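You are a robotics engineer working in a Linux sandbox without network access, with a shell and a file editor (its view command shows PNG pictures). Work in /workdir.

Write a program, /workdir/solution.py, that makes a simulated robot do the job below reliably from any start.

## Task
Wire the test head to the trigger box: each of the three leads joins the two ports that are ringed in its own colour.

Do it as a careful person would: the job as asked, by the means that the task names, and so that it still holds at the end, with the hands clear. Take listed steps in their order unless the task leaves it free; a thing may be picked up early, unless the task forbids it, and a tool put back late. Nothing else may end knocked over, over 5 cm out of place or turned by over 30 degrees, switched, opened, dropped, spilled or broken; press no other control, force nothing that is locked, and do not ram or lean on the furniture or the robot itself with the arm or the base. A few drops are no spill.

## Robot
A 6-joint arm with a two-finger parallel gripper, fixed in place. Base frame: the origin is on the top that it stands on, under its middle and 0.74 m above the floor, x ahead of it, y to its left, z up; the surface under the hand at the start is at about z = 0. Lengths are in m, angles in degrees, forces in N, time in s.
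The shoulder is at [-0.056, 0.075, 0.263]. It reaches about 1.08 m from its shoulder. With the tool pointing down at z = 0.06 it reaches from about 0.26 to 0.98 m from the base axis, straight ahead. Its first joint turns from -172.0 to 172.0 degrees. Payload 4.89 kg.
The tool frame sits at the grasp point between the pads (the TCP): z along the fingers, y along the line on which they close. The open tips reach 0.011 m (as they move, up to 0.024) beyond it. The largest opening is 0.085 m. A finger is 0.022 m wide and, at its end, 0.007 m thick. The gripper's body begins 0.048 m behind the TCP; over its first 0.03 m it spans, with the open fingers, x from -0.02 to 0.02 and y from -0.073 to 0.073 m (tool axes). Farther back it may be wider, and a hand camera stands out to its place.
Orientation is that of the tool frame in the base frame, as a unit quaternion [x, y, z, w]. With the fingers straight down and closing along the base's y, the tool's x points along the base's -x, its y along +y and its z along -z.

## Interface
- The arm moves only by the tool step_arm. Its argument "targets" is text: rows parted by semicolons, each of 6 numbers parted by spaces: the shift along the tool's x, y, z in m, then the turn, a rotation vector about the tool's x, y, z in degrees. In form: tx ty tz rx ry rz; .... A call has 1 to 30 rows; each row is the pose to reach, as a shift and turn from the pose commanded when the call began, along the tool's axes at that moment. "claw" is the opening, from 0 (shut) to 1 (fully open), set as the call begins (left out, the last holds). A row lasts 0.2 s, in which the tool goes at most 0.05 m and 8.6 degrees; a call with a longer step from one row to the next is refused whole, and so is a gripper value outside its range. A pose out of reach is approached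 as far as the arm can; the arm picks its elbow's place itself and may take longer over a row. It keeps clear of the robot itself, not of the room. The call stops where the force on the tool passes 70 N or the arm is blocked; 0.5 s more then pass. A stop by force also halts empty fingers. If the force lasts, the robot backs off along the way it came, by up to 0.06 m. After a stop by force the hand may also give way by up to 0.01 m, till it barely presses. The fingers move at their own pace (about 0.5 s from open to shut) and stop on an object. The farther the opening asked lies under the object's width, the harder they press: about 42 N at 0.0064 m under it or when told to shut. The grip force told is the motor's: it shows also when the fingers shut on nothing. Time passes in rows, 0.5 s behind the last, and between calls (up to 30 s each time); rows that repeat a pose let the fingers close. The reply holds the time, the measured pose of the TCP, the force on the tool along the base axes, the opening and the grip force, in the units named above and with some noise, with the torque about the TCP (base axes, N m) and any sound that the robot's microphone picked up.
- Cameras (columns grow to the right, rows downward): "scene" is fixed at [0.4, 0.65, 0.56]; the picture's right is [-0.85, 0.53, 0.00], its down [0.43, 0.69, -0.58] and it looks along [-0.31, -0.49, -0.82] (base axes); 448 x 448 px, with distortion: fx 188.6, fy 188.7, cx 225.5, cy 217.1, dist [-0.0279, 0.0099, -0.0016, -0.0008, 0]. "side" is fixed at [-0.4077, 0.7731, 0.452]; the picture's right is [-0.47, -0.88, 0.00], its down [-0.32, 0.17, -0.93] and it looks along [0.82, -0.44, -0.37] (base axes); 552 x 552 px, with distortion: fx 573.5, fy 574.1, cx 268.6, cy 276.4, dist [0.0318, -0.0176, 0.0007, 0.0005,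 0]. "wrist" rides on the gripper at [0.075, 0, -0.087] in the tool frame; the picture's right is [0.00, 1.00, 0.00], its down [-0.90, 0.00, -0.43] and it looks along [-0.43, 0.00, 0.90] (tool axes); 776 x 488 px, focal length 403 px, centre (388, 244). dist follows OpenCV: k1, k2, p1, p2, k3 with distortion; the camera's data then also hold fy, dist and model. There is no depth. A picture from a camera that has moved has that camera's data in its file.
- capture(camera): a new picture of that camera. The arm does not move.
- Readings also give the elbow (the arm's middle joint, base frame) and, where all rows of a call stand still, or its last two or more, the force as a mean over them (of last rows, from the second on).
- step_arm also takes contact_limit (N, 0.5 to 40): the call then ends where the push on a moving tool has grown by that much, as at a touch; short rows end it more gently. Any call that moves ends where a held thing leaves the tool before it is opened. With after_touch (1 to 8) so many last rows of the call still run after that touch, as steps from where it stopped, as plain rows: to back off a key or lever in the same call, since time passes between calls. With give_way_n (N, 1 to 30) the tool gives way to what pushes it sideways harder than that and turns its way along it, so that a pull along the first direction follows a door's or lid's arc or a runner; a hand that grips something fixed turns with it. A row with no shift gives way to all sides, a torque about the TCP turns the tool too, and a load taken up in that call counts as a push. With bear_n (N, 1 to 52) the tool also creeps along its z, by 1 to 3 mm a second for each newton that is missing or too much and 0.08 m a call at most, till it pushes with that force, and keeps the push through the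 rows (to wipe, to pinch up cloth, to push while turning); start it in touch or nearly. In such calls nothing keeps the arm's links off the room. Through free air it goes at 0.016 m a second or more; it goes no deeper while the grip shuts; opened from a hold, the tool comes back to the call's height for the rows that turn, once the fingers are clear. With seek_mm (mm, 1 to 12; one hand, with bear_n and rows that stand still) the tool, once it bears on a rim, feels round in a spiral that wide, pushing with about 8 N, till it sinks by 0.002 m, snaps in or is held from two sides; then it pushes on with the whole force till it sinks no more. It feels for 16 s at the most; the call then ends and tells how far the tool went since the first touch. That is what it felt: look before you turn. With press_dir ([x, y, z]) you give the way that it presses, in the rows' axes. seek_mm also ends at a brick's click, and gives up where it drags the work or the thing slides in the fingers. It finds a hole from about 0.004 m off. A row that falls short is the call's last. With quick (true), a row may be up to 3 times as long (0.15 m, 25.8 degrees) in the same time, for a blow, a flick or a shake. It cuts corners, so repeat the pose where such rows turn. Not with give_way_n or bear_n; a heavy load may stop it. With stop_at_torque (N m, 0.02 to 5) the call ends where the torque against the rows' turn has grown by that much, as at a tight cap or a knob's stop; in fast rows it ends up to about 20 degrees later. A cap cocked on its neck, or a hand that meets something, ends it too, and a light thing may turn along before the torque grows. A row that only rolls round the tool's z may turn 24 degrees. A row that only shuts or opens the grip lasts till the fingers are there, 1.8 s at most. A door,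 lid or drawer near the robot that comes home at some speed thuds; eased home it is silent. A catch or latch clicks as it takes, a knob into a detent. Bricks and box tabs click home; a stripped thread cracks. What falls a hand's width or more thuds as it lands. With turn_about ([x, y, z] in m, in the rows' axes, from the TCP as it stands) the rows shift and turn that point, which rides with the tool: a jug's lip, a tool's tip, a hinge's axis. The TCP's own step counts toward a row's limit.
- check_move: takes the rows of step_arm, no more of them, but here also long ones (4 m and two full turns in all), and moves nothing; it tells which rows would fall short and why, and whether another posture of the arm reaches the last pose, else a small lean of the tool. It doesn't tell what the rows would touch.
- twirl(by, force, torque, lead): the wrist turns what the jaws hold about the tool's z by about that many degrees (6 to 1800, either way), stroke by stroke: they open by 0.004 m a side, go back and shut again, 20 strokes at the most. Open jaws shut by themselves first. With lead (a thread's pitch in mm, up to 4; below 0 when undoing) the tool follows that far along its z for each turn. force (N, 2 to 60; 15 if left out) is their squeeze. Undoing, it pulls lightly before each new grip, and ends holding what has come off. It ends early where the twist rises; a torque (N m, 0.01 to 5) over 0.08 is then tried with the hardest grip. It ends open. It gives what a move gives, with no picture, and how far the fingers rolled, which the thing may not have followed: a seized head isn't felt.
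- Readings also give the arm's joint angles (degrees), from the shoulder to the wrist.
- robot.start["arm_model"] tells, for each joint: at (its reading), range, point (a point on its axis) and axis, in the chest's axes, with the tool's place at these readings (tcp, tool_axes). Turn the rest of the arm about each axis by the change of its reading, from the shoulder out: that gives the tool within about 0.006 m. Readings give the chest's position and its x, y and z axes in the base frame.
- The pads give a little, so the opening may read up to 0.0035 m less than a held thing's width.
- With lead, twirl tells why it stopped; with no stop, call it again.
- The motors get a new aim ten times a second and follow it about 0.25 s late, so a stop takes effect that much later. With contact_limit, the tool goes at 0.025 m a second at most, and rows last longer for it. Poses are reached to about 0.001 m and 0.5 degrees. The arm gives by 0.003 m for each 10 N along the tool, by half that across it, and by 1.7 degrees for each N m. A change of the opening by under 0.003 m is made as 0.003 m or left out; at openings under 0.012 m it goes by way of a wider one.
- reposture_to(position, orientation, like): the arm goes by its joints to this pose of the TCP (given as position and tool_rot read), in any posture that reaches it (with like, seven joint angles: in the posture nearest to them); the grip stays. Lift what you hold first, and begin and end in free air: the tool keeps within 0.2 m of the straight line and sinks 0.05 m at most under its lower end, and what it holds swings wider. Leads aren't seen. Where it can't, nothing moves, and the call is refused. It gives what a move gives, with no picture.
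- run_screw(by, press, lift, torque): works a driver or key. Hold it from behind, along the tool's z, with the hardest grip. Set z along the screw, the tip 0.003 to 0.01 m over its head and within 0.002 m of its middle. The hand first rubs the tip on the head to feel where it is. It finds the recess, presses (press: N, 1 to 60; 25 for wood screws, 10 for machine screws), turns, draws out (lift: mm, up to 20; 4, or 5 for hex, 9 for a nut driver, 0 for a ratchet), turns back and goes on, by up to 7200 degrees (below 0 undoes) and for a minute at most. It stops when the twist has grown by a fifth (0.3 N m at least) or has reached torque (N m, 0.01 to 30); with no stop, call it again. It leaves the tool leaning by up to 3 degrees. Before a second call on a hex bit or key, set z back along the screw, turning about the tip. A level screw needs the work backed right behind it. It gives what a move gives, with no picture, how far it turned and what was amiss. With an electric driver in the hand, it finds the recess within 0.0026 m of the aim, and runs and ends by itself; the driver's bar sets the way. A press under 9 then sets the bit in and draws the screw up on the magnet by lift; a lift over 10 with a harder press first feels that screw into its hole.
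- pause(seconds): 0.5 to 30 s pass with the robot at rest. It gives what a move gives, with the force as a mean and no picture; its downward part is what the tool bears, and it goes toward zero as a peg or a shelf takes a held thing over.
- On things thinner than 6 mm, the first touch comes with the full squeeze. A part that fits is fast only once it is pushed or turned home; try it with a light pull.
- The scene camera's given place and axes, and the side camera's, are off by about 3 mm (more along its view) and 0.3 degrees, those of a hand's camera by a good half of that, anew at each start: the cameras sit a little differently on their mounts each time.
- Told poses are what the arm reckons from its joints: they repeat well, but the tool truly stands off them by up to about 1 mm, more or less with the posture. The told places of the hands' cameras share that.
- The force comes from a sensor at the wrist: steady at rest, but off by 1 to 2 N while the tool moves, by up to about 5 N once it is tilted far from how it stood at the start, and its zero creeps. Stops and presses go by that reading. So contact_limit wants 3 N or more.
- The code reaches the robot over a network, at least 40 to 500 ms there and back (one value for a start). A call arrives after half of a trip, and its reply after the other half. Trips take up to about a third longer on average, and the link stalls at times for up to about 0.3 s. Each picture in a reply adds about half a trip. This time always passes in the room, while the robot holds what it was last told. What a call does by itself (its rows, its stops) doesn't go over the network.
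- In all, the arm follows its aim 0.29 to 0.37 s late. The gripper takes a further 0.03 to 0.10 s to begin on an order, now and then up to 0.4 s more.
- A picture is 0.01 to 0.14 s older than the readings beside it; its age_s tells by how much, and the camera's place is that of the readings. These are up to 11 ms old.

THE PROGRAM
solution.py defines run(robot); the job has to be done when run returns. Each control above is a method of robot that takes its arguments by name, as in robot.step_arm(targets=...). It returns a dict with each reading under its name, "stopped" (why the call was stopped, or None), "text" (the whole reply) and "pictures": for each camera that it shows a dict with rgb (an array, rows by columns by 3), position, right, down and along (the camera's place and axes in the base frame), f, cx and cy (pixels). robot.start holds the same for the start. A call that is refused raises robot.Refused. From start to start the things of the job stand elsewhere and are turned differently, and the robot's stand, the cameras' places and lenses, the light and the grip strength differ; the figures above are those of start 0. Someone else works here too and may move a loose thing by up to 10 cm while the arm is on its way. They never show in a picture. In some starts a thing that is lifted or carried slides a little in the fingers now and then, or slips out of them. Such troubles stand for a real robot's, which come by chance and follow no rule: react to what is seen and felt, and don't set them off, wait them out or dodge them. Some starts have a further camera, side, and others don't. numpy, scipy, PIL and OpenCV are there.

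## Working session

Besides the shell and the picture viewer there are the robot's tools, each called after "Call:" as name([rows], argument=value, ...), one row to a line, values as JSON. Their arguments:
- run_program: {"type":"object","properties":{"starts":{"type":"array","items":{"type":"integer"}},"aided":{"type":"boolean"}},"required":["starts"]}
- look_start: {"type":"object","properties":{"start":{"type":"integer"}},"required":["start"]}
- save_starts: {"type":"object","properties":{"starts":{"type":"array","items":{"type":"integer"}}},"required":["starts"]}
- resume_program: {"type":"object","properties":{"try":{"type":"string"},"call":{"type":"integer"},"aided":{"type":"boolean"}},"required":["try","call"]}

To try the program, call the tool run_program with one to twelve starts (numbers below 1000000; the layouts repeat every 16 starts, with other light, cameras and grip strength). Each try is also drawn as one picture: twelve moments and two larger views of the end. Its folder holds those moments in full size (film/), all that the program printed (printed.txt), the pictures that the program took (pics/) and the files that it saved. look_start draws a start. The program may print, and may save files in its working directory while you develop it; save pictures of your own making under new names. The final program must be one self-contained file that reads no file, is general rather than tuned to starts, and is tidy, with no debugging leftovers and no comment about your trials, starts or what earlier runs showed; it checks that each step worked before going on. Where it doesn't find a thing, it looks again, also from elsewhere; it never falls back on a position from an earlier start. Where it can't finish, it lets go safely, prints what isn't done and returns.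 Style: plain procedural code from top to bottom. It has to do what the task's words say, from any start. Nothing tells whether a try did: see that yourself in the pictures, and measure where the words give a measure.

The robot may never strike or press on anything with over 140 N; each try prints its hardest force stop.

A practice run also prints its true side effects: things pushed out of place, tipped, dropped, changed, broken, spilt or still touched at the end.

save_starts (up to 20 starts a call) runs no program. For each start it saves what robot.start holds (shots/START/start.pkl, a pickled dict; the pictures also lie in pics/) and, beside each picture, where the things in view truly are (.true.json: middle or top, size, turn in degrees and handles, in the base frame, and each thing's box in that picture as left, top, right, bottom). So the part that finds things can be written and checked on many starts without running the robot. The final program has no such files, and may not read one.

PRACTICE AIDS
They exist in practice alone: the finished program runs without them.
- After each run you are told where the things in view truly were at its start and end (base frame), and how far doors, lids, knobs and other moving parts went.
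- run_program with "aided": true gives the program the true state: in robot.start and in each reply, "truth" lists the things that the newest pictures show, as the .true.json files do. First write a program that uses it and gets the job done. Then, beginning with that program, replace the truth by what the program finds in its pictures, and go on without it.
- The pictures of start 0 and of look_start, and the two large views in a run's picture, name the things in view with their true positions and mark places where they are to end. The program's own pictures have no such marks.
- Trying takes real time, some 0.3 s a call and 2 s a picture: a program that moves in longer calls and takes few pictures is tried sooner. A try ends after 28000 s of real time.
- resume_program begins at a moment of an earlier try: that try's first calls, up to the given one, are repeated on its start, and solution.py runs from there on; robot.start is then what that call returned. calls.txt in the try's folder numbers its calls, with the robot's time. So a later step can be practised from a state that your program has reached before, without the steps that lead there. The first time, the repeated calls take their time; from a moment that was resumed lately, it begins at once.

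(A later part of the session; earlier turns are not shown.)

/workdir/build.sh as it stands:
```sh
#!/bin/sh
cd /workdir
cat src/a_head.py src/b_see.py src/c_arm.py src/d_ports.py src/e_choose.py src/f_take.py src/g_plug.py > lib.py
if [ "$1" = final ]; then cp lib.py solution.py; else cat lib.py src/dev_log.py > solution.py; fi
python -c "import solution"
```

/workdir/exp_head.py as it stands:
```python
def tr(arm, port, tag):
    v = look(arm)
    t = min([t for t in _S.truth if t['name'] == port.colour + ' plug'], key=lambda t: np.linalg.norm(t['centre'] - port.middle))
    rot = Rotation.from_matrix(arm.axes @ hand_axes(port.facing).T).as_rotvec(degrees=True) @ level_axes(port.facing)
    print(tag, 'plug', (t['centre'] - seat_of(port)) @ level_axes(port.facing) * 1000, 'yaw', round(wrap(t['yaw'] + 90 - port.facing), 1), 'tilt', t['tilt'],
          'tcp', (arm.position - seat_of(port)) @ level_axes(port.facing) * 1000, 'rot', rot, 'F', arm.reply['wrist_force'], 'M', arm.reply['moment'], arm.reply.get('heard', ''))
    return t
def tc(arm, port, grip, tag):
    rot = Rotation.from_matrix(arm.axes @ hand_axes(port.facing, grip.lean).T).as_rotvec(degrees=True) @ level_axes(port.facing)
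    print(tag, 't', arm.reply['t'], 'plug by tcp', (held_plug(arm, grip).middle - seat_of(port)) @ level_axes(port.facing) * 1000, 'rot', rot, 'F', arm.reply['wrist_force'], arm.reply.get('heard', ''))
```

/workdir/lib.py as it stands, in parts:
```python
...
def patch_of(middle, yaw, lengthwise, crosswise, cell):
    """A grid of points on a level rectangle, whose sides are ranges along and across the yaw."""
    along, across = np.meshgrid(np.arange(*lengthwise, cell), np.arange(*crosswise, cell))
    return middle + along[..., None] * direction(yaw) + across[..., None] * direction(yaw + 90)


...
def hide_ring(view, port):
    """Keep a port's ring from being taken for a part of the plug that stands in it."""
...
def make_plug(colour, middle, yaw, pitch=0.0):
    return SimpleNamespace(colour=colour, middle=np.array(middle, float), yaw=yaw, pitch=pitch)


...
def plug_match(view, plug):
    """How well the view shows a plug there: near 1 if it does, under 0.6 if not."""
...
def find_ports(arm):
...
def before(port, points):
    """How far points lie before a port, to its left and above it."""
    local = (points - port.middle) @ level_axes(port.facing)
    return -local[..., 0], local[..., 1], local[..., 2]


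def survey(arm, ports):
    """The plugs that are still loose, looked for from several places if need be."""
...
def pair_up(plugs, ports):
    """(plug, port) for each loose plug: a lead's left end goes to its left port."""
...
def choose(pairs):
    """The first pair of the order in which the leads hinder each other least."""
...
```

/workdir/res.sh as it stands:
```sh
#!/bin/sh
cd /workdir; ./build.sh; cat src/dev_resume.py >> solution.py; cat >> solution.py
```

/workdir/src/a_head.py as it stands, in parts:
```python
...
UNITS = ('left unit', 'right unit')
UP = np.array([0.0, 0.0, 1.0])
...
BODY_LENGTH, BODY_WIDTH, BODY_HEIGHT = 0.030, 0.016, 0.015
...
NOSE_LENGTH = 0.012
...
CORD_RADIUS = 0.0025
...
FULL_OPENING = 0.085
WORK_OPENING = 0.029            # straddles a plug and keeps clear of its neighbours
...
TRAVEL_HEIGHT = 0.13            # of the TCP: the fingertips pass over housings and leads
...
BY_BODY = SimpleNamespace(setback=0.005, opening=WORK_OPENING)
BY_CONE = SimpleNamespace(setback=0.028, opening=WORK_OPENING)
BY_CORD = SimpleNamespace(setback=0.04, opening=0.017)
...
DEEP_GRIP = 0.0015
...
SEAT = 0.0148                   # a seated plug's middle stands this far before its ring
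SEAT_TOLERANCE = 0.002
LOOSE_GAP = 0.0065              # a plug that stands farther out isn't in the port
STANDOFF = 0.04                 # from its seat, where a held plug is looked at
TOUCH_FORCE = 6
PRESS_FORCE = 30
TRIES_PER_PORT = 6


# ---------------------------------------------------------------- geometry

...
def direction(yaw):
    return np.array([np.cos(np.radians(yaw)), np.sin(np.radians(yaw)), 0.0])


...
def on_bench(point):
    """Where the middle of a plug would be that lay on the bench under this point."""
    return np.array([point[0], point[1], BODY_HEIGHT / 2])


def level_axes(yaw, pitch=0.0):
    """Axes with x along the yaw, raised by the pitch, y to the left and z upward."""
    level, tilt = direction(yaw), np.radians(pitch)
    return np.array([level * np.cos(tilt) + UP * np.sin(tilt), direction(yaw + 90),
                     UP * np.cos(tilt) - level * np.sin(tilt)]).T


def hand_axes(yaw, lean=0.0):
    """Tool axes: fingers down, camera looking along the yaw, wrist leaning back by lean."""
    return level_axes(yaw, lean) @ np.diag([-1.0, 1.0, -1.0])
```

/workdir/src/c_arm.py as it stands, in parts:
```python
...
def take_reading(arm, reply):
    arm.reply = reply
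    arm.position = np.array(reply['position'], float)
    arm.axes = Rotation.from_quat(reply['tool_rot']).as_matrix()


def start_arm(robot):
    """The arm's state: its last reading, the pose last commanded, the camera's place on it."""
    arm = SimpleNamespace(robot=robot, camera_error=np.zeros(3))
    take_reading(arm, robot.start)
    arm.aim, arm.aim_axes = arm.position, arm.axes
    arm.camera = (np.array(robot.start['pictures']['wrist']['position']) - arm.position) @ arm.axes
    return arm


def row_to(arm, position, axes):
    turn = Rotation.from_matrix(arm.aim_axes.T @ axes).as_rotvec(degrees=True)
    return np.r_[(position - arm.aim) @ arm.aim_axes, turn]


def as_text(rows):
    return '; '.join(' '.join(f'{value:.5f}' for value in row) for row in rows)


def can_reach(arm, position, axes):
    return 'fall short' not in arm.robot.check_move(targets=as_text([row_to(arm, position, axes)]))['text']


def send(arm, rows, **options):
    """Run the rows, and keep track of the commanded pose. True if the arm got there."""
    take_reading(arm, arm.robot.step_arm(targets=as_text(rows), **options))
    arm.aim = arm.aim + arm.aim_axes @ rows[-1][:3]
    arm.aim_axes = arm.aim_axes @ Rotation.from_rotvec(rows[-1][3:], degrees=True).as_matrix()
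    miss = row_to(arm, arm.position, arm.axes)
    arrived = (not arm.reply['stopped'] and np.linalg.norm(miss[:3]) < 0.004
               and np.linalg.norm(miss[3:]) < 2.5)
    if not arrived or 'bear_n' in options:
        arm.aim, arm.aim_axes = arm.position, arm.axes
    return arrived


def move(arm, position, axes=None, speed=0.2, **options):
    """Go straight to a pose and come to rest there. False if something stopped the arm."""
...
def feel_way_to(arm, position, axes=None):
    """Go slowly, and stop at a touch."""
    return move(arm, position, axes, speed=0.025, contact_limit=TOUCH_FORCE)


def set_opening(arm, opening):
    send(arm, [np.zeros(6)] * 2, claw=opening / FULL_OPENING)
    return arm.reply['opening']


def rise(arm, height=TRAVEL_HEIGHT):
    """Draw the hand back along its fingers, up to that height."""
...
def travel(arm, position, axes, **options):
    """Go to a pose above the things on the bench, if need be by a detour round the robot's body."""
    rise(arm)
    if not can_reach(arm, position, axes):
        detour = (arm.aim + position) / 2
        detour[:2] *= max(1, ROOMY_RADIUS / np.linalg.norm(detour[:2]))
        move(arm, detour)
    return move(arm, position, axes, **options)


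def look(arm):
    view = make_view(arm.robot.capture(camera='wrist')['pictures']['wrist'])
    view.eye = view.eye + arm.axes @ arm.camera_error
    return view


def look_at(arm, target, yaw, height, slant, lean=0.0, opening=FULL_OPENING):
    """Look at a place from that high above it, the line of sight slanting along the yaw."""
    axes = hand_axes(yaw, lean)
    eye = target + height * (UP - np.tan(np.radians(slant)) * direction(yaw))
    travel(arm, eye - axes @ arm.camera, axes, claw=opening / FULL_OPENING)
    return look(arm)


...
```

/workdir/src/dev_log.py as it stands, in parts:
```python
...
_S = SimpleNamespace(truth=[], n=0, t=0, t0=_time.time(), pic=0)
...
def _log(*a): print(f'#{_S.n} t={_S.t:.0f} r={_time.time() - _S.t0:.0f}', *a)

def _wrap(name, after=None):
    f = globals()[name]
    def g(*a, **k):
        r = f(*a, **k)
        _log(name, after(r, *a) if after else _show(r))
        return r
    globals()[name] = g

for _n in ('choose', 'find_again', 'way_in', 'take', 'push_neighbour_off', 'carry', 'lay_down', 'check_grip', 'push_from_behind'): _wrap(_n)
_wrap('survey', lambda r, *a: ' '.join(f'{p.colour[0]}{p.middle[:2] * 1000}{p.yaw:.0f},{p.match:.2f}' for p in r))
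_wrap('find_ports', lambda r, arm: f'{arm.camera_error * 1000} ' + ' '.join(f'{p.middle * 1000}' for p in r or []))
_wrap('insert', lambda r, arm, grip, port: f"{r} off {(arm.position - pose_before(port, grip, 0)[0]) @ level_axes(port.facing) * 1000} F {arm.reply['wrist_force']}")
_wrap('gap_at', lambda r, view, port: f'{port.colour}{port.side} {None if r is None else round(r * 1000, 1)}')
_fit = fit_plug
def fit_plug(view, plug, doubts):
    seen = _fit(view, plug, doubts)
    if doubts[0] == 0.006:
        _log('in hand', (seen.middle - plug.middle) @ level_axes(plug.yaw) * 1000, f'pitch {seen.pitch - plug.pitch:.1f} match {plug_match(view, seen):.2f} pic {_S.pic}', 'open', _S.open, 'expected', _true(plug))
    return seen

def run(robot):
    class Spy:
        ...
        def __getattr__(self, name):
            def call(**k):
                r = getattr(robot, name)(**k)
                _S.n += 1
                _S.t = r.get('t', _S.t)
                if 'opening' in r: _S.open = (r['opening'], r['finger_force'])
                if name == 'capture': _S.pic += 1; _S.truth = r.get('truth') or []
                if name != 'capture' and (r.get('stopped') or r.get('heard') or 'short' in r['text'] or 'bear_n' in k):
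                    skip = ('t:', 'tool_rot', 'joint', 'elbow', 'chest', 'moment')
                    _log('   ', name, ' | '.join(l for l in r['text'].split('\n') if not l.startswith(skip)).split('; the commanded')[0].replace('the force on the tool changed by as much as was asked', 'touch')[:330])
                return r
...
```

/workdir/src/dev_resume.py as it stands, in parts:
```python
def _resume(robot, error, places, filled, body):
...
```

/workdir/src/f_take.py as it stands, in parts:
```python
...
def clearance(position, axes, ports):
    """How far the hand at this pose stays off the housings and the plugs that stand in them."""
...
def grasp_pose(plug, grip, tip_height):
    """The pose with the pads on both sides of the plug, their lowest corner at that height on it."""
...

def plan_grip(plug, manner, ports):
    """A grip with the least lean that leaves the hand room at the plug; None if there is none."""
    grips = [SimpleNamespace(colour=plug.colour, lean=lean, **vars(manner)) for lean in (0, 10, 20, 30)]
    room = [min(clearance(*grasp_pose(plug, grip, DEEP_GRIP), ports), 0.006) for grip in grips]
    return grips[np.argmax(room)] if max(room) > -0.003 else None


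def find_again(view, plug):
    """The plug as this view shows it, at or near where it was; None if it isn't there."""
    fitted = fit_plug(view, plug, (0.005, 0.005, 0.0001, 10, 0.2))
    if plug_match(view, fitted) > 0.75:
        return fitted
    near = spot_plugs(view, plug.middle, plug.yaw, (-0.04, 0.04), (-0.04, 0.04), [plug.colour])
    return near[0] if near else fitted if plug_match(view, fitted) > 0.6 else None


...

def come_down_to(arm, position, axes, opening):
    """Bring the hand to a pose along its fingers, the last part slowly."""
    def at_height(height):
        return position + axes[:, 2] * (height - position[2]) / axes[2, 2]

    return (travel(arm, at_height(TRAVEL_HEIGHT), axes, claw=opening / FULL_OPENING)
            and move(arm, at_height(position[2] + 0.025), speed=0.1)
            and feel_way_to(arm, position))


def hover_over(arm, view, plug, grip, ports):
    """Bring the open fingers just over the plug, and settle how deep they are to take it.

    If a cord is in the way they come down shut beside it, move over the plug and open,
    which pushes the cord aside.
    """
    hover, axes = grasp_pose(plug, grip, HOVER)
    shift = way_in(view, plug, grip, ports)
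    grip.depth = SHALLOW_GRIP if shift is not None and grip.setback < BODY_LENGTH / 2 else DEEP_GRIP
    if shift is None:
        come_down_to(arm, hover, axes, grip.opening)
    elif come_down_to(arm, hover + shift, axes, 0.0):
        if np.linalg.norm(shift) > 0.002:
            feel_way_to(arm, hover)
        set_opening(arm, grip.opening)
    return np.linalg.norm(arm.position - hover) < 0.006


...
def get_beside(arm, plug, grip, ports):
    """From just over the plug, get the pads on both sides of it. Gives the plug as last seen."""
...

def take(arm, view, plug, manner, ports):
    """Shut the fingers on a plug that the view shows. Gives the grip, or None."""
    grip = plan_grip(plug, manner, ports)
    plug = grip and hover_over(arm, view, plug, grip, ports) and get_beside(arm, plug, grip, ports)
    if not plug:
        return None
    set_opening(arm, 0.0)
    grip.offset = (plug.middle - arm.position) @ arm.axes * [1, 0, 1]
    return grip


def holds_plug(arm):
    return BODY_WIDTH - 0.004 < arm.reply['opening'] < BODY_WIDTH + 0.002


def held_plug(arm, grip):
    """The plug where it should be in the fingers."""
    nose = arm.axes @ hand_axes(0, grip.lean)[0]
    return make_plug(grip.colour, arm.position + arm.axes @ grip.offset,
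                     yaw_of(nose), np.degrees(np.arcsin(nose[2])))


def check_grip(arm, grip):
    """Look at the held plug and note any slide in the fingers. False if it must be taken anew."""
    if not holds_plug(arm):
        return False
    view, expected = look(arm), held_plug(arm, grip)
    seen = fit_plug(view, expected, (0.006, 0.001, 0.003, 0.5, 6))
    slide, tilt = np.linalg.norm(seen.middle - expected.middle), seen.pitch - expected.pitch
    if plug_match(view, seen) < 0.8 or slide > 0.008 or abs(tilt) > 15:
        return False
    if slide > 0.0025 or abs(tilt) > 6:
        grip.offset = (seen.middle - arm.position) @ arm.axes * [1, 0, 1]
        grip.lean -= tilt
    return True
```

View /workdir/v/a.png

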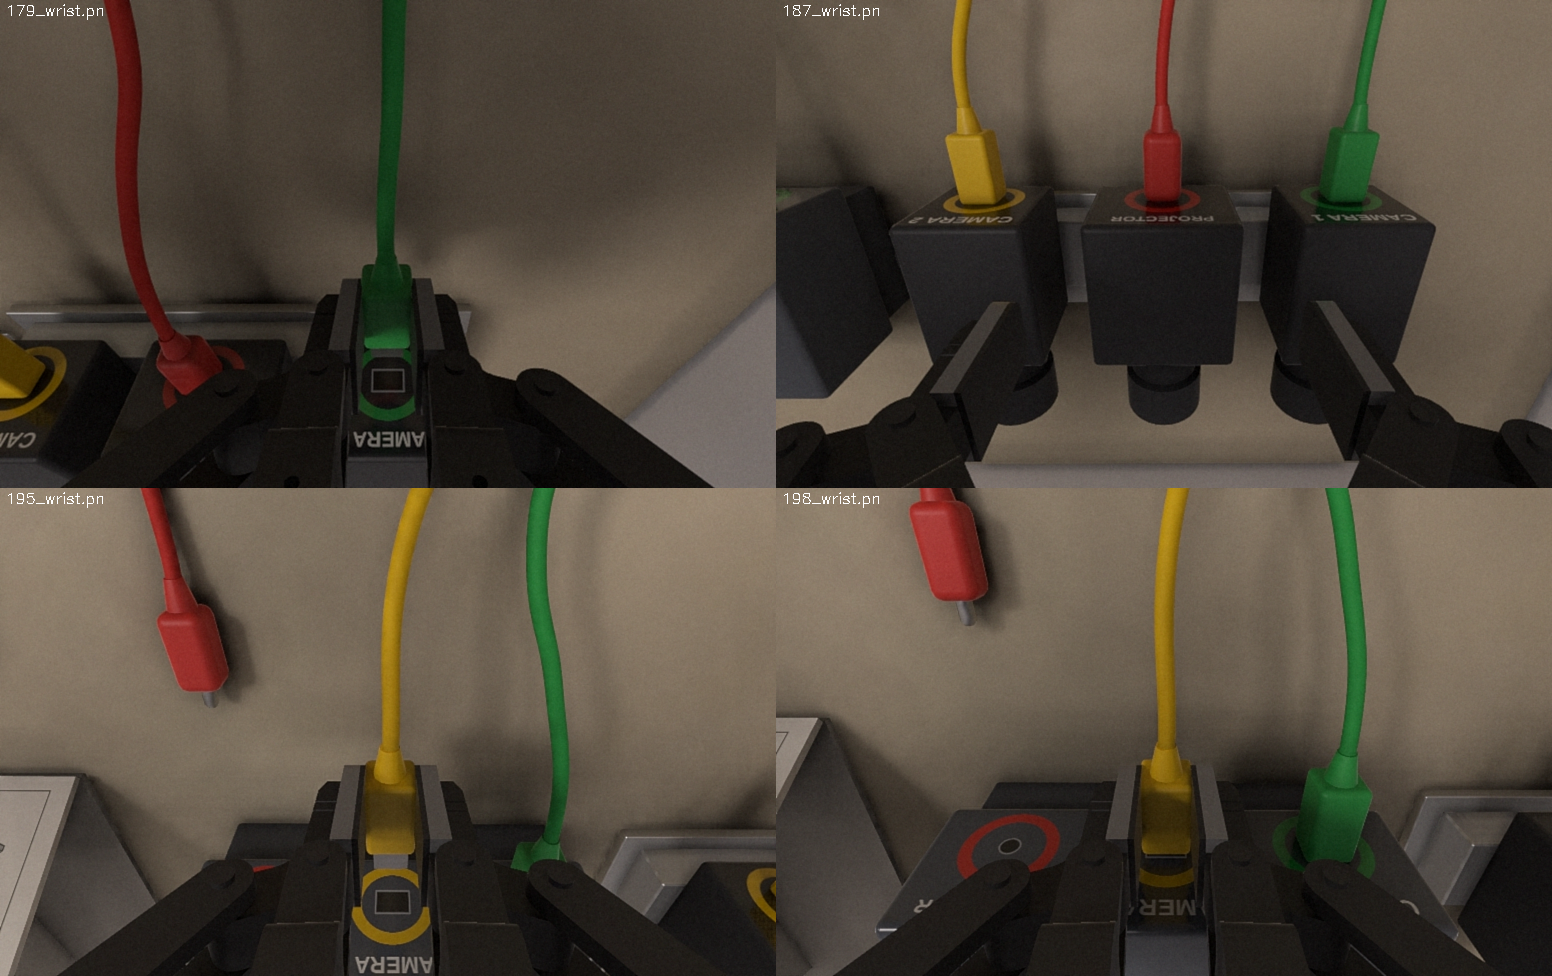

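```bash
cd /workdir; cat t_lay.py; python t_lay.py | cut -c1-250
```

```text
import json, glob, numpy as np
from lib import *
np.set_printoptions(precision=3,suppress=True,linewidth=200)
def things(s):
    T=[]
    for f in glob.glob(f'shots/{s}/pics/*.true.json'):
        for t in json.load(open(f))['things']:
            if not any(u['name']==t['name'] and np.linalg.norm(np.subtract(u['centre'],t['centre']))<0.005 for u in T): T.append(t)
    return T
if __name__=='__main__':
  print(json.load(open('shots/0/pics/000_wrist.true.json'))['things'][0])
  for s in range(16):
    T=things(s); T+=[t for t in things(s+16) if not any(u['name']==t['name'] and np.linalg.norm(np.subtract(u['centre'],t['centre']))<0.02 for u in T)]
    G=[t for t in T if t['name'] in ('grating plate','lens plate','cracked filter')]
    if not G: print(s,'no plate',[(t['name'],t['centre']) for t in T]); continue
    g=G[0]; d={'grating plate':0.097,'lens plate':0.172,'cracked filter':0.247}[g['name']]
    facing=wrap(g['yaw']+90); L=level_axes(facing)
    o=np.array(g['centre'])@L+[d,0.175,0]
    out=[]
    for t in sorted([t for t in T if 'plug' in t['name']],key=lambda t:-(np.array(t['centre'])@L)[1]):
        p=np.array(t['centre'])@L-o
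        out.append(f"{t['name'][0]}({-p[0]*1000:.0f},{p[1]*1000:.0f},{wrap(t['yaw']+90-facing):.0f})")
    print(s,round(facing),o[:2],' '.join(out))
  print('ports: g380 r300 y220 | g110 y55 r0')
{'name': 'red lead', 'centre': [0.172, 0.489, 0.003], 'corners': [[0.128, 0.676, 0.003], [0.154, 0.3, 0.003], [0.305, 0.292, 0.008], [0.279, 0.7, 0.008]], 'top_z': 0.008, 'box': [206, 45, 630, 230]}
0 0 [0.4  0.33] r(98,372,4) g(157,326,16) y(62,304,-13) y(112,88,-13) g(77,20,15) r(72,-37,1)
1 -90 [0.45 0.53] r(115,373,0) y(96,288,-4) g(145,208,4) y(109,67,-4) r(106,-30,3) g(124,-105,3)
2 no plate [('red lead', [0.16, 0.481, 0.003]), ('red plug', [0.293, 0.693, 0.008]), ('red plug', [0.314, 0.284, 0.008]), ('green lead', [0.228, 0.475, 0.003]), ('green plug', [0.347, 0.633, 0.008]), ('green plug', [0.348, 0.317, 0.008]), ('yellow le
3 no plate [('red lead', [0.142, 0.585, 0.003]), ('red plug', [0.321, 0.76, 0.008]), ('red plug', [0.247, 0.357, 0.008]), ('green lead', [0.218, 0.532, 0.003]), ('green plug', [0.321, 0.701, 0.008]), ('green plug', [0.352, 0.387, 0.008]), ('yellow le
4 0 [0.45 0.33] r(86,382,-6) g(130,207,-12) y(176,150,32) r(126,-20,-4) y(58,-38,32) g(193,-102,-11)
5 0 [0.4  0.38] r(113,371,-3) y(52,288,-21) g(99,218,-16) y(135,82,-22) r(67,-35,-2) g(186,-86,-16)
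6 -90 [0.45 0.53] r(142,358,5) g(66,326,2) y(87,268,1) y(85,46,1) g(56,10,2) r(105,-50,5)
7 0 [0.45 0.28] r(81,378,-1) g(156,332,9) y(95,258,-21) y(175,50,-22) g(77,24,10) r(87,-32,-3)
8 -90 [0.45 0.33] r(143,361,13) g(44,329,-6) y(58,294,-1) y(61,72,-1) g(75,14,-6) r(48,-38,13)
9 0 [0.4  0.33] r(153,306,-2) y(59,296,2) g(101,240,3) y(50,74,2) g(91,-77,2) r(166,-104,-2)
10 0 [0.45 0.38] r(81,396,-9) g(77,333,2) y(111,283,-5) y(137,62,-5) g(56,18,3) r(142,-10,-9)
11 0 [0.4  0.43] r(107,394,-2) g(74,333,-11) y(64,291,-14) y(116,75,-14) g(133,22,-11) r(121,-16,-2)
12 -90 [0.45 0.53] r(134,377,5) g(96,240,-21) y(177,198,36) y(46,19,36) r(97,-31,5) g(205,-59,-20)
13 0 [0.45 0.33] r(45,380,-14) y(175,252,27) g(73,246,1) y(75,54,27) r(146,-17,-14) g(70,-70,1)
14 -90 [0.45 0.53] r(170,348,-10) y(121,295,0) g(149,239,-13) y(124,73,0) r(79,-32,7) g(178,-67,-9)
15 0 [0.45 0.33] r(132,380,8) g(54,325,-15) y(84,234,8) g(133,26,-10) y(55,14,8) r(74,-26,8)
ports: g380 r300 y220 | g110 y55 r0
```

```bash
cd /workdir; python - <<'EOF'
import re
def sub(f, a, b):
    s = open(f).read(); assert s.count(a) == 1, (f, a, s.count(a)); open(f, 'w').write(s.replace(a, b))

sub('src/c_arm.py', '''    arm.axes = Rotation.from_quat(reply['tool_rot']).as_matrix()
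''', '''    arm.axes = Rotation.from_quat(reply['tool_rot']).as_matrix()
    arm.heard += reply.get('heard', '')
''')
sub('src/c_arm.py', "robot=robot, camera_error=np.zeros(3))", "robot=robot, camera_error=np.zeros(3), heard='')")
sub('src/c_arm.py', '''def can_reach(arm, position, axes):
    return 'fall short' not in arm.robot.check_move(targets=as_text([row_to(arm, position, axes)]))['text']
''', '''def can_reach(arm, *poses):
    rows = [row_to(arm, *pose) for pose in poses]
    return 'fall short' not in arm.robot.check_move(targets=as_text(rows))['text']
''')
sub('src/c_arm.py', "if not can_reach(arm, position, axes):", "if not can_reach(arm, (position, axes)):")
sub('src/c_arm.py', '''    arm.aim = arm.aim + arm.aim_axes @ rows[-1][:3]
    arm.aim_axes = arm.aim_axes @ Rotation.from_rotvec(rows[-1][3:], degrees=True).as_matrix()
    miss = row_to(arm, arm.position, arm.axes)
    arrived = (not arm.reply['stopped'] and np.linalg.norm(miss[:3]) < 0.004
               and np.linalg.norm(miss[3:]) < 2.5)
    if not arrived or 'bear_n' in options:
        arm.aim, arm.aim_axes = arm.position, arm.axes
    return arrived
''', '''    if arm.reply['stopped'] or 'out of reach' in arm.reply['text'] or 'seek_mm' in options:
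        arm.aim, arm.aim_axes = arm.position, arm.axes
        return False
    arm.aim = arm.aim + arm.aim_axes @ rows[-1][:3]
    arm.aim_axes = arm.aim_axes @ Rotation.from_rotvec(rows[-1][3:], degrees=True).as_matrix()
    return np.linalg.norm(arm.position - arm.aim) < 0.004
''')

sub('src/a_head.py', '''TOUCH_FORCE = 6
PRESS_FORCE = 30
''', '''TOUCH_FORCE = 6
SEEK_FORCE = 10
PRESS_FORCE = 30
PRESS_DEPTHS = np.arange(0.007, 0.02, 0.0025)   # the arm gives, so the push grows with these
PRESS_TILTS = (1, 5, -3)        # nose up: a plug that is askew jams short of its seat
''')

s = open('src/f_take.py').read()
a = s.index('def plan_grip'); b = s.index('def find_again')
s = s[:a] + '''def drawn_back(position, axes, height):
    """That pose, moved along the fingers to that height."""
    return position + axes[:, 2] * (height - position[2]) / axes[2, 2], axes


def seat_of(port):
    return port.middle - SEAT * direction(port.facing)


def pose_before(port, grip, distance):
    """The pose that holds the plug level, that far before its seat in the port."""
    axes = hand_axes(port.facing, grip.lean)
    return seat_of(port) - distance * direction(port.facing) - axes @ grip.offset, axes


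def plan_grip(arm, plug, manner, port, ports):
    """A grip that leaves the hand room at the plug and reaches the port; None if there is none.

    lean: of the hand against the plug; offset: the plug's middle in the tool's axes.
    """
    grips = []
    for lean in (0, 10, 20, 30):
        grip = SimpleNamespace(colour=plug.colour, lean=lean, depth=DEEP_GRIP, **vars(manner))
        position, axes = grasp_pose(plug, grip, grip.depth)
        grip.offset = (plug.middle - position) @ axes
        grip.room = min(clearance(position, axes, ports), 0.006)
        grips.append(grip)
    for grip in sorted(grips, key=lambda g: -g.room):
        grasp = grasp_pose(plug, grip, grip.depth)
        pressing = pose_before(port, grip, -0.015)
        if grip.room > -0.003 and can_reach(arm, drawn_back(*grasp, TRAVEL_HEIGHT), grasp, pressing):
            return grip
    return None


''' + s[b:]
a = s.index('def come_down_to'); b = s.index('def hover_over')
s = s[:a] + '''def come_down_to(arm, position, axes, opening):
    """Bring the hand to a pose along its fingers, the last part slowly."""
    return (travel(arm, *drawn_back(position, axes, TRAVEL_HEIGHT), claw=opening / FULL_OPENING)
            and move(arm, *drawn_back(position, axes, position[2] + 0.025), speed=0.1)
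            and feel_way_to(arm, position))


''' + s[b:]
a = s.index('def take('); b = s.index('def holds_plug')
s = s[:a] + '''def take(arm, plug, manner, port, ports):
    """Shut the fingers on a plug that lies on the bench. Gives the grip, or None."""
    view = look_at(arm, plug.middle, plug.yaw, height=0.21, slant=10, opening=WORK_OPENING)
    plug = find_again(view, plug)
    grip = plug and plan_grip(arm, plug, manner, port, ports)
    if not (grip and hover_over(arm, view, plug, grip, ports)):
        return None
    plug = get_beside(arm, plug, grip, ports)
    if not plug:
        return None
    set_opening(arm, 0.0)
    grip.offset = (plug.middle - arm.position) @ arm.axes * [1, 0, 1]
    return grip


''' + s[b:]
a = s.index('def check_grip')
s = s[:a] + '''def check_grip(arm, grip, port):
    """Look at the held plug and note any slide in the fingers. False if it must be taken anew."""
    if not holds_plug(arm):
        return False
    view, expected = look(arm), held_plug(arm, grip)
    hide_ring(view, port)
    seen = fit_plug(view, expected, (0.006, 0.001, 0.003, 0.5, 6))
    offset = (seen.middle - arm.position) @ arm.axes * [1, 0, 1]
    slide, tilt = np.linalg.norm(offset - grip.offset), seen.pitch - expected.pitch
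    if plug_match(view, seen) < 0.75 or slide > 0.008 or abs(tilt) > 15:
        return False
    if slide > 0.003 or abs(tilt) > 6:
        grip.offset, grip.lean = offset, grip.lean - tilt
    return True


'''
open('src/f_take.py', 'w').write(s)
EOF
cat > src/g_plug.py <<'EOF'
# ---------------------------------------------------------------- plugging in

def draw_off(arm, grip, port):
    """Get the held plug off the bench, and away from the ports and the plugs that stand in them."""
    middle = held_plug(arm, grip).middle
    back = max(0.065 - before(port, middle)[0], 0) * direction(port.facing)
    return feel_way_to(arm, arm.aim - back + max(0.018 - middle[2], 0) * UP)


def carry(arm, grip, port, ports):
    """Lift the plug and bring it before its port, over any plugs and cords that stand between."""
    aside = before(port, held_plug(arm, grip).middle)[1]
    lanes = [before(port, other.middle)[1] for other in ports if other.filled]
    crossing = any(min(aside, 0) - 0.025 < lane < max(aside, 0) + 0.025 for lane in lanes)
    goal, axes = pose_before(port, grip, STANDOFF)
    over = goal + 0.03 * UP * crossing
    return (draw_off(arm, grip, port)
            and move(arm, np.r_[arm.aim[:2], over[2]], speed=0.08)
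            and move(arm, over, axes, speed=0.1)
            and (not crossing or feel_way_to(arm, goal)))


def short_of_seat(arm, grip, port):
    """How far the held plug has still to go, if it hasn't slid in the fingers."""
    return before(port, held_plug(arm, grip).middle)[0] - SEAT


def enter_port(arm, grip, port):
    """Feel the held plug's nose into the port. False if it stays outside."""
    if clearance(*pose_before(port, grip, 0), [port]) < -0.002:
        return False
    if not feel_way_to(arm, *pose_before(port, grip, NOSE_LENGTH + 0.004)):
        return False
    way = [float(value) for value in direction(port.facing) @ arm.aim_axes]
    send(arm, [np.zeros(6)] * 2, bear_n=SEEK_FORCE, seek_mm=5, press_dir=way)
    return holds_plug(arm) and short_of_seat(arm, grip, port) < 0.009


def press_home(arm, grip, port):
    """Press on the held plug, harder step by step; tilt it if it jams. True once it snaps in."""
    ahead = direction(port.facing)
    nose = grip.offset + (BODY_LENGTH + NOSE_LENGTH) / 2 * hand_axes(0, grip.lean)[0]
    pivot = arm.position + arm.axes @ nose
    for tilt in PRESS_TILTS:
        axes = hand_axes(port.facing, grip.lean + tilt)
        start = pivot - axes @ nose
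        move(arm, start, axes)
        for depth in PRESS_DEPTHS:
            move(arm, start + depth * ahead, speed=0.025)
            over = 'snap' in arm.heard or short_of_seat(arm, grip, port) < -0.006
            if over or -ahead @ arm.reply['wrist_force'] > PRESS_FORCE:
                break
        move(arm, start + ahead * ((arm.position - start) @ ahead - 0.001))
        if over:
            break
    return 'snap' in arm.heard


def gap_at(view, port):
    """How far the plug in a port stands short of its seat; None if the port has no plug."""
    hide_ring(view, port)
    guess = make_plug(port.colour, seat_of(port) - 0.002 * direction(port.facing), port.facing)
    seen = fit_plug(view, guess, (0.008, 0.001, 0.0002, 2, 0.5))
    gap = before(port, seen.middle)[0] - SEAT
    return gap if plug_match(view, seen) > 0.7 and gap < LOOSE_GAP else None


def free_spot(port, ports, others):
    """A place on the bench near the port, away from other plugs and the cords of those plugged in."""
    spots = patch_of(on_bench(port.middle), port.facing, (-0.15, -0.075), (-0.06, 0.061), 0.01)
    spots = spots.reshape(-1, 3)
    room = [np.full(len(spots), 0.05)]
    room += [np.linalg.norm(spots - other.middle, axis=1) - 0.015 for other in others]
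    room += [abs(before(other, spots)[1]) for other in ports if other.filled]
    return spots[np.argmax(np.min(room, axis=0) - 0.1 * np.linalg.norm(spots - port.middle, axis=1))]


def lay_down(arm, grip, port, spot):
    """Put what the fingers hold, if anything, on the bench with its nose toward the port."""
    if arm.reply['opening'] > CORD_RADIUS:
        draw_off(arm, grip, port)
        axes = hand_axes(port.facing, grip.lean)
        goal = spot - axes @ grip.offset
        height = max(arm.aim[2], goal[2] + 0.025)
        move(arm, np.r_[arm.aim[:2], height], speed=0.05)
        move(arm, np.r_[goal[:2], height], axes, speed=0.08)
        feel_way_to(arm, goal + 0.001 * UP)


def tow(arm, plug, port, ports, spot):
    """Pull a plug that the fingers can't get at to a free spot, by its cord."""
    grip = take(arm, plug, BY_CORD, port, ports)
    if grip:
        lay_down(arm, grip, port, spot)
    set_opening(arm, WORK_OPENING)
    port.stuck = False


def plug_in(arm, plug, port, ports, spot):
    """One try at bringing a plug from the bench home in its port. It ends with the fingers open."""
    grip = take(arm, plug, BY_BODY, port, ports)
    port.stuck = not (grip and holds_plug(arm))
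    in_port = False
    if not port.stuck:
        arm.heard = ''
        if carry(arm, grip, port, ports) and check_grip(arm, grip, port) and enter_port(arm, grip, port):
            port.filled = press_home(arm, grip, port)
            in_port = port.filled or gap_at(look(arm), port) is not None
        if not in_port:
            lay_down(arm, grip, port, spot)
    set_opening(arm, WORK_OPENING)
    if in_port and not port.filled:
        check_unit(arm, ports, port.side)


def push_from_behind(arm, port, gap, ports):
    """Take a plug that stands loose in its port by the cone, and press on its shoulders."""
    plug = make_plug(port.colour, seat_of(port) - gap * direction(port.facing), port.facing)
    grip = plan_grip(arm, plug, BY_CONE, port, ports)
    if grip and come_down_to(arm, *grasp_pose(plug, grip, grip.depth), grip.opening):
        set_opening(arm, 0.0)
        arm.heard = ''
        press_home(arm, grip, port)
        set_opening(arm, WORK_OPENING)


def check_unit(arm, ports, side):
    """Look down on one unit, push home the plugs that stand loose, and note which are home."""
    row = [port for port in ports if port.side == side]
    middle = np.mean([seat_of(port) for port in row], axis=0)
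    for pushes_left in (2, 1, 0):
        view = look_at(arm, middle, row[0].facing, height=0.17, slant=15)
        loose = []
        for port in row:
            gap = gap_at(view, port)
            port.filled = gap is not None and gap <= SEAT_TOLERANCE
            if gap is not None and not port.filled:
                loose.append((port, gap))
        if not loose or not pushes_left:
            return
        for port, gap in loose:
            push_from_behind(arm, port, gap, ports)


def wire_up(arm, ports):
    """Plug in until a look at the ports shows all six plugs home, or no try is left."""
    just_checked = False
    while True:
        plugs = survey(arm, ports)
        pairs = pair_up(plugs, ports)
        as_expected = len(plugs) == sum(not port.filled for port in ports)
        if pairs and (as_expected or just_checked):
            plug, port = choose(pairs)
            spot = free_spot(port, ports, [other for other in plugs if other is not plug])
            port.tries += 1
            if port.stuck:
                tow(arm, plug, port, ports, spot)
            else:
                plug_in(arm, plug, port, ports, spot)
            just_checked = False
        elif just_checked:
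            return
        else:
            check_unit(arm, ports, 0)
            check_unit(arm, ports, 1)
            just_checked = True


def run(robot):
    arm = start_arm(robot)
    ports = None
    try:
        ports = find_ports(arm)
        if ports:
            wire_up(arm, ports)
    except robot.Refused as refusal:
        print(f'Stopped, since a move was refused: {refusal}')
        set_opening(arm, WORK_OPENING)
    rise(arm, 0.2)
    if not ports:
        print('Not done: the six ports were not found, and no lead is plugged in.')
    for port in ports or []:
        if not port.filled:
            print(f'Not done: the {port.colour} lead is not home in the {UNITS[port.side]}.')
EOF
python - <<'EOF'
s=open('/workdir/src/dev_log.py').read()
a=s.index("_wrap('insert'"); b=s.index("_wrap('gap_at'")
s=s[:a]+'''def _off(r, arm, grip, port):
    rot = Rotation.from_matrix(arm.axes @ hand_axes(port.facing, grip.lean).T).as_rotvec(degrees=True) @ level_axes(port.facing)
    return f"{r} off {(held_plug(arm, grip).middle - seat_of(port)) @ level_axes(port.facing) * 1000} rot {rot} F {arm.reply['wrist_force']}"
_wrap('enter_port', _off)
_ph = press_home
def press_home(arm, grip, port):
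    _S.trace = []
    r = _ph(arm, grip, port)
    ahead = direction(port.facing)
    _log('press_home', _off(r, arm, grip, port), ' '.join(f"{(np.array(q['position']) - arm.position) @ ahead * 1000:.1f}/{-ahead @ q['wrist_force']:.0f}{q.get('heard', '')[:1]}" for q in _S.trace if 'position' in q))
    return r
'''+s[b:]
s=s.replace("pic=0)","pic=0, trace=[])").replace("                _S.n += 1\n","                _S.n += 1\n                _S.trace.append({k: v for k, v in r.items() if k != 'pictures'})\n")
s=s.replace("(r.get('stopped') or r.get('heard') or 'short' in r['text'] or 'bear_n' in k)","(r.get('stopped') or r.get('heard', 'snap') != 'snap' or 'short' in r['text'] or 'bear_n' in k)")
s=s.replace("skip = ('t:', 'tool_rot', 'joint', 'elbow', 'chest', 'moment')","skip = ('t:', 'tool_rot', 'joint', 'elbow', 'chest', 'moment', 'mean force', 'finger_force')")
s=s.replace(".replace('the force on the tool changed by as much as was asked', 'touch')",".replace('the force on the tool changed by as much as was asked', 'touch').replace('the tool went since the first touch', 'went').replace('it sank and bears again, or is held from two sides', 'sank')")
s=s.replace("'push_from_behind'): _wrap","'push_from_behind', 'tow'): _wrap")
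open('/workdir/src/dev_log.py','w').write(s)
EOF
(cat exp_head.py; cat <<'EOF'
def body(arm, ports):
    port = ports[3]
    grip = SimpleNamespace(colour='green', lean=0, offset=np.array([-4.6, 0, 23.4]) / 1000)
    check_grip(arm, grip, port)
    # provoke the jam as before, then try the new push from behind
    feel_way_to(arm, *pose_before(port, grip, NOSE_LENGTH + 0.004))
    way = [float(value) for value in direction(port.facing) @ arm.aim_axes]
    send(arm, [np.zeros(6)] * 2, bear_n=30, seek_mm=5, press_dir=way)
    tr(arm, port, 'jam')
    set_opening(arm, WORK_OPENING)
    check_unit(arm, ports, 1)
    tr(arm, port, 'end')
def run(robot):
    _resume(robot, [1.5, 1.7, 0.2], [448,694.9,51, 448.3,614.8,50.4, 448.2,534.9,50.8, 448.8,424.9,50.2, 448.9,369.7,50, 449,314.6,50.1], [1,0,0,0,0,0], body)
EOF
) | ./res.sh
```

```text
(no output)
```

Call:
resume_program(try="013_start47", call=70, aided=true)

```text
start 47: the program crashed; ended at 103 s after 2 calls; force stops 0; side effects: green lead b is still touched; picture: runs/017_start47/film.png
truly, at the start (base frame, m): red lead middle [0.204, 0.487, 0.003]; red plug middle [0.317, 0.71, 0.008], turned -82.0 degrees; red plug middle [0.376, 0.304, 0.008], turned -82.0 degrees; green lead middle [0.24, 0.533, 0.003]; green plug middle [0.396, 0.655, 0.008], turned -105.0 degrees; green plug middle [0.317, 0.357, 0.008], turned -100.0 degrees; yellow lead middle [0.291, 0.442, 0.003]; yellow plug middle [0.366, 0.564, 0.008], turned -82.0 degrees; yellow plug middle [0.395, 0.344, 0.008], turned -82.0 degrees; projector leaflet middle [0.517, 0.015, 0.133], turned -90.0 degrees; rod thumb nut middle [0.353, 0.045, 0.008], turned 90.0 degrees; grating plate middle [0.353, 0.155, 0.009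], turned -90.0 degrees; rod thumb nut middle [0.353, -0.015, 0.008], turned 90.0 degrees; lens plate middle [0.278, 0.155, 0.009], turned -90.0 degrees; cracked filter middle [0.203, 0.155, 0.009], turned -90.0 degrees; scrap tray middle [0.313, -0.145, 0.011], turned -90.0 degrees
truly, at the end (base frame, m): red lead middle [0.204, 0.487, 0.003]; red plug middle [0.317, 0.71, 0.008], turned -82.0 degrees; red plug middle [0.376, 0.304, 0.008], turned -82.0 degrees; green lead middle [0.292, 0.562, 0.022]; green plug middle [0.434, 0.695, 0.051], turned -90.0 degrees; green plug middle [0.394, 0.424, 0.05], turned -90.0 degrees; yellow lead middle [0.291, 0.441, 0.003]; yellow plug middle [0.366, 0.564, 0.008], turned -82.0 degrees; yellow plug middle [0.395, 0.344, 0.008], turned -81.0 degrees; grating plate middle [0.353, 0.155, 0.009], turned -90.0 degrees; lens plate middle [0.278, 0.155, 0.009], turned -90.0 degrees; cracked filter middle [0.203, 0.155, 0.009], turned -90.0 degrees; rod thumb nut middle [0.353, 0.045, 0.008], turned 90.0 degrees; projector leaflet middle [0.517, 0.015, 0.133], turned -90.0 degrees; rod thumb nut middle [0.353, -0.015, 0.008], turned 90.0 degrees
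Traceback (most recent call last):
  File "solution.py", line 1196, in run
    _resume(robot, [1.5, 1.7, 0.2], [448,694.9,51, 448.3,614.8,50.4, 448.2,534.9,50.8, 448.8,424.9,50.2, 448.9,369.7,50, 449,314.6,50.1], [1,0,0,0,0,0], body)
    ~~~~~~~^^^^^^^^^^^^^^^^^^^^^^^^^^^^^^^^^^^^^^^^^^^^^^^^^^^^^^^^^^^^^^^^^^^^^^^^^^^^^^^^^^^^^^^^^^^^^^^^^^^^^^^^^^^^^^^^^^^^^^^^^^^^^^^^^^^^^^^^^^^^^^^^^^^
  File "solution.py", line 1170, in _resume
    _logged_run(robot)
    ~~~~~~~~~~~^^^^^^^
  File "solution.py", line 1153, in run
    _run(Spy())
    ~~~~^^^^^^^
  File "solution.py", line 1168, in inner
    body(arm, ports)
    ~~~~^^^^^^^^^^^^
  File "solution.py", line 1186, in body
    check_grip(arm, grip, port)
    ~~~~~~~~~~^^^^^^^^^^^^^^^^^
  File "solution.py", line 1109, in g
    r = f(*a, **k)
  File "solution.py", line 884, in check_grip
    seen = fit_plug(view, expected, (0.006, 0.001, 0.003, 0.5, 6))
  File "solution.py", line 1133, in fit_plug
    _log('in hand', (seen.middle - plug.middle) @ level_axes(plug.yaw) * 1000, f'pitch {seen.pitch - plug.pitch:.1f} match {plug_match(view, seen):.2f} pic {_S.pic}', 'open', _S.open, 'expected', _true(plug))
                                                                                                                                                                               ^^^^^^^
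AttributeError: 'types.SimpleNamespace' object has no attribute 'open'
```

```bash
cd /workdir; sed -i 's/pic=0, trace=\[\])/pic=0, trace=[], open=None)/' src/dev_log.py solution.py; python -c "import solution"
```

```text
(no output)
```

Call:
resume_program(try="013_start47", call=70, aided=true)

```text
start 47: the program ran to its end; ended at 156 s after 38 calls; force stops 0; side effects: none; picture: runs/018_start47/film.png
truly, at the start (base frame, m): red lead middle [0.204, 0.487, 0.003]; red plug middle [0.317, 0.71, 0.008], turned -82.0 degrees; red plug middle [0.376, 0.304, 0.008], turned -82.0 degrees; green lead middle [0.24, 0.533, 0.003]; green plug middle [0.396, 0.655, 0.008], turned -105.0 degrees; green plug middle [0.317, 0.357, 0.008], turned -100.0 degrees; yellow lead middle [0.291, 0.442, 0.003]; yellow plug middle [0.366, 0.564, 0.008], turned -82.0 degrees; yellow plug middle [0.395, 0.344, 0.008], turned -82.0 degrees; projector leaflet middle [0.517, 0.015, 0.133], turned -90.0 degrees; rod thumb nut middle [0.353, 0.045, 0.008], turned 90.0 degrees; grating plate middle [0.353, 0.155, 0.009], turned -90.0 degrees; rod thumb nut middle [0.353, -0.015, 0.008], turned 90.0 degrees; lens plate middle [0.278, 0.155, 0.009], turned -90.0 degrees; cracked filter middle [0.203, 0.155, 0.009], turned -90.0 degrees; scrap tray middle [0.313, -0.145, 0.011], turned -90.0 degrees
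truly, at the end (base frame, m): red lead middle [0.204, 0.487, 0.003]; red plug middle [0.317, 0.71, 0.008], turned -82.0 degrees; red plug middle [0.376, 0.304, 0.008], turned -82.0 degrees; green lead middle [0.31, 0.561, 0.024]; green plug middle [0.434, 0.695, 0.05], turned -90.0 degrees; green plug middle [0.434, 0.425, 0.051], turned -90.0 degrees; yellow lead middle [0.291, 0.441, 0.003]; yellow plug middle [0.366, 0.564, 0.008], turned -82.0 degrees; yellow plug middle [0.395, 0.344, 0.008], turned -81.0 degrees; grating plate middle [0.353, 0.155, 0.009], turned -90.0 degrees; lens plate middle [0.278, 0.155, 0.009], turned -90.0 degrees; cracked filter middle [0.203, 0.155, 0.009], turned -90.0 degrees; projector leaflet middle [0.517, 0.015, 0.133], turned -90.0 degrees; rod thumb nut middle [0.353, 0.045, 0.008], turned 90.0 degrees; rod thumb nut middle [0.353, -0.015, 0.008], turned 90.0 degrees
#1 t=0 r=6 in hand [ 0.2 -1.1  0. ] pitch -0.7 match 0.97 pic 1 open None expected  | err [ 0.7  1.  -0.2] yaw 0.3 tilt 89
#1 t=0 r=6 check_grip True
#3 t=112 r=42     step_arm position: [0.4285, 0.4252, 0.0752] | wrist_force: [-3.2, 1.8, 0.0] | opening: 0.016 | went: [0.0089, -0.0001, 0.0013] | stopped in row 2: sank
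jam plug [-4.   0.1  1.8] yaw 1.0 tilt 85 tcp [-5.5  0.3 25. ] rot [0.  8.  0.6] F [-3.2, 1.8, 0.0] M [0.01, -0.33, 0.01] 
#9 t=118 r=57 gap_at green1 5.6
#9 t=118 r=57 gap_at yellow1 None
#9 t=118 r=57 gap_at red1 None
#31 t=150 r=126 press_home True off [-0.5  0.2  0.6] rot [ 0.   3.2 -0.1] F [1.4, -0.4, -2.8] -6.7/2 -6.2/20 -5.9/26 -5.0/29 -4.3/35 -5.2/2 -6.8/-2 -6.5/17 -6.1/23 -5.9/28 -5.6/37 -6.2/3 -5.2/-3 -3.7/16 0.3/13s 0.0/-1
#32 t=152 r=130 push_from_behind None
#36 t=155 r=142 gap_at green1 0.5
#36 t=155 r=142 gap_at yellow1 None
#36 t=155 r=142 gap_at red1 None
end plug [-0.   0.1  0.8] yaw 0.0 tilt 89 tcp [ 29.7 -54.9  81.4] rot [0.2 0.3 0. ] F [-0.6, 0.3, 0.0] M [-0.02, -0.06, 0.01] 
#37 t=155 r=149 end
```

```bash
cd /workdir; sed -i 's/PRESS_TILTS = (1, 5, -3) /PRESS_TILTS = (1, -3, 5) /' src/a_head.py; ./build.sh; nproc
```

```text
2
```

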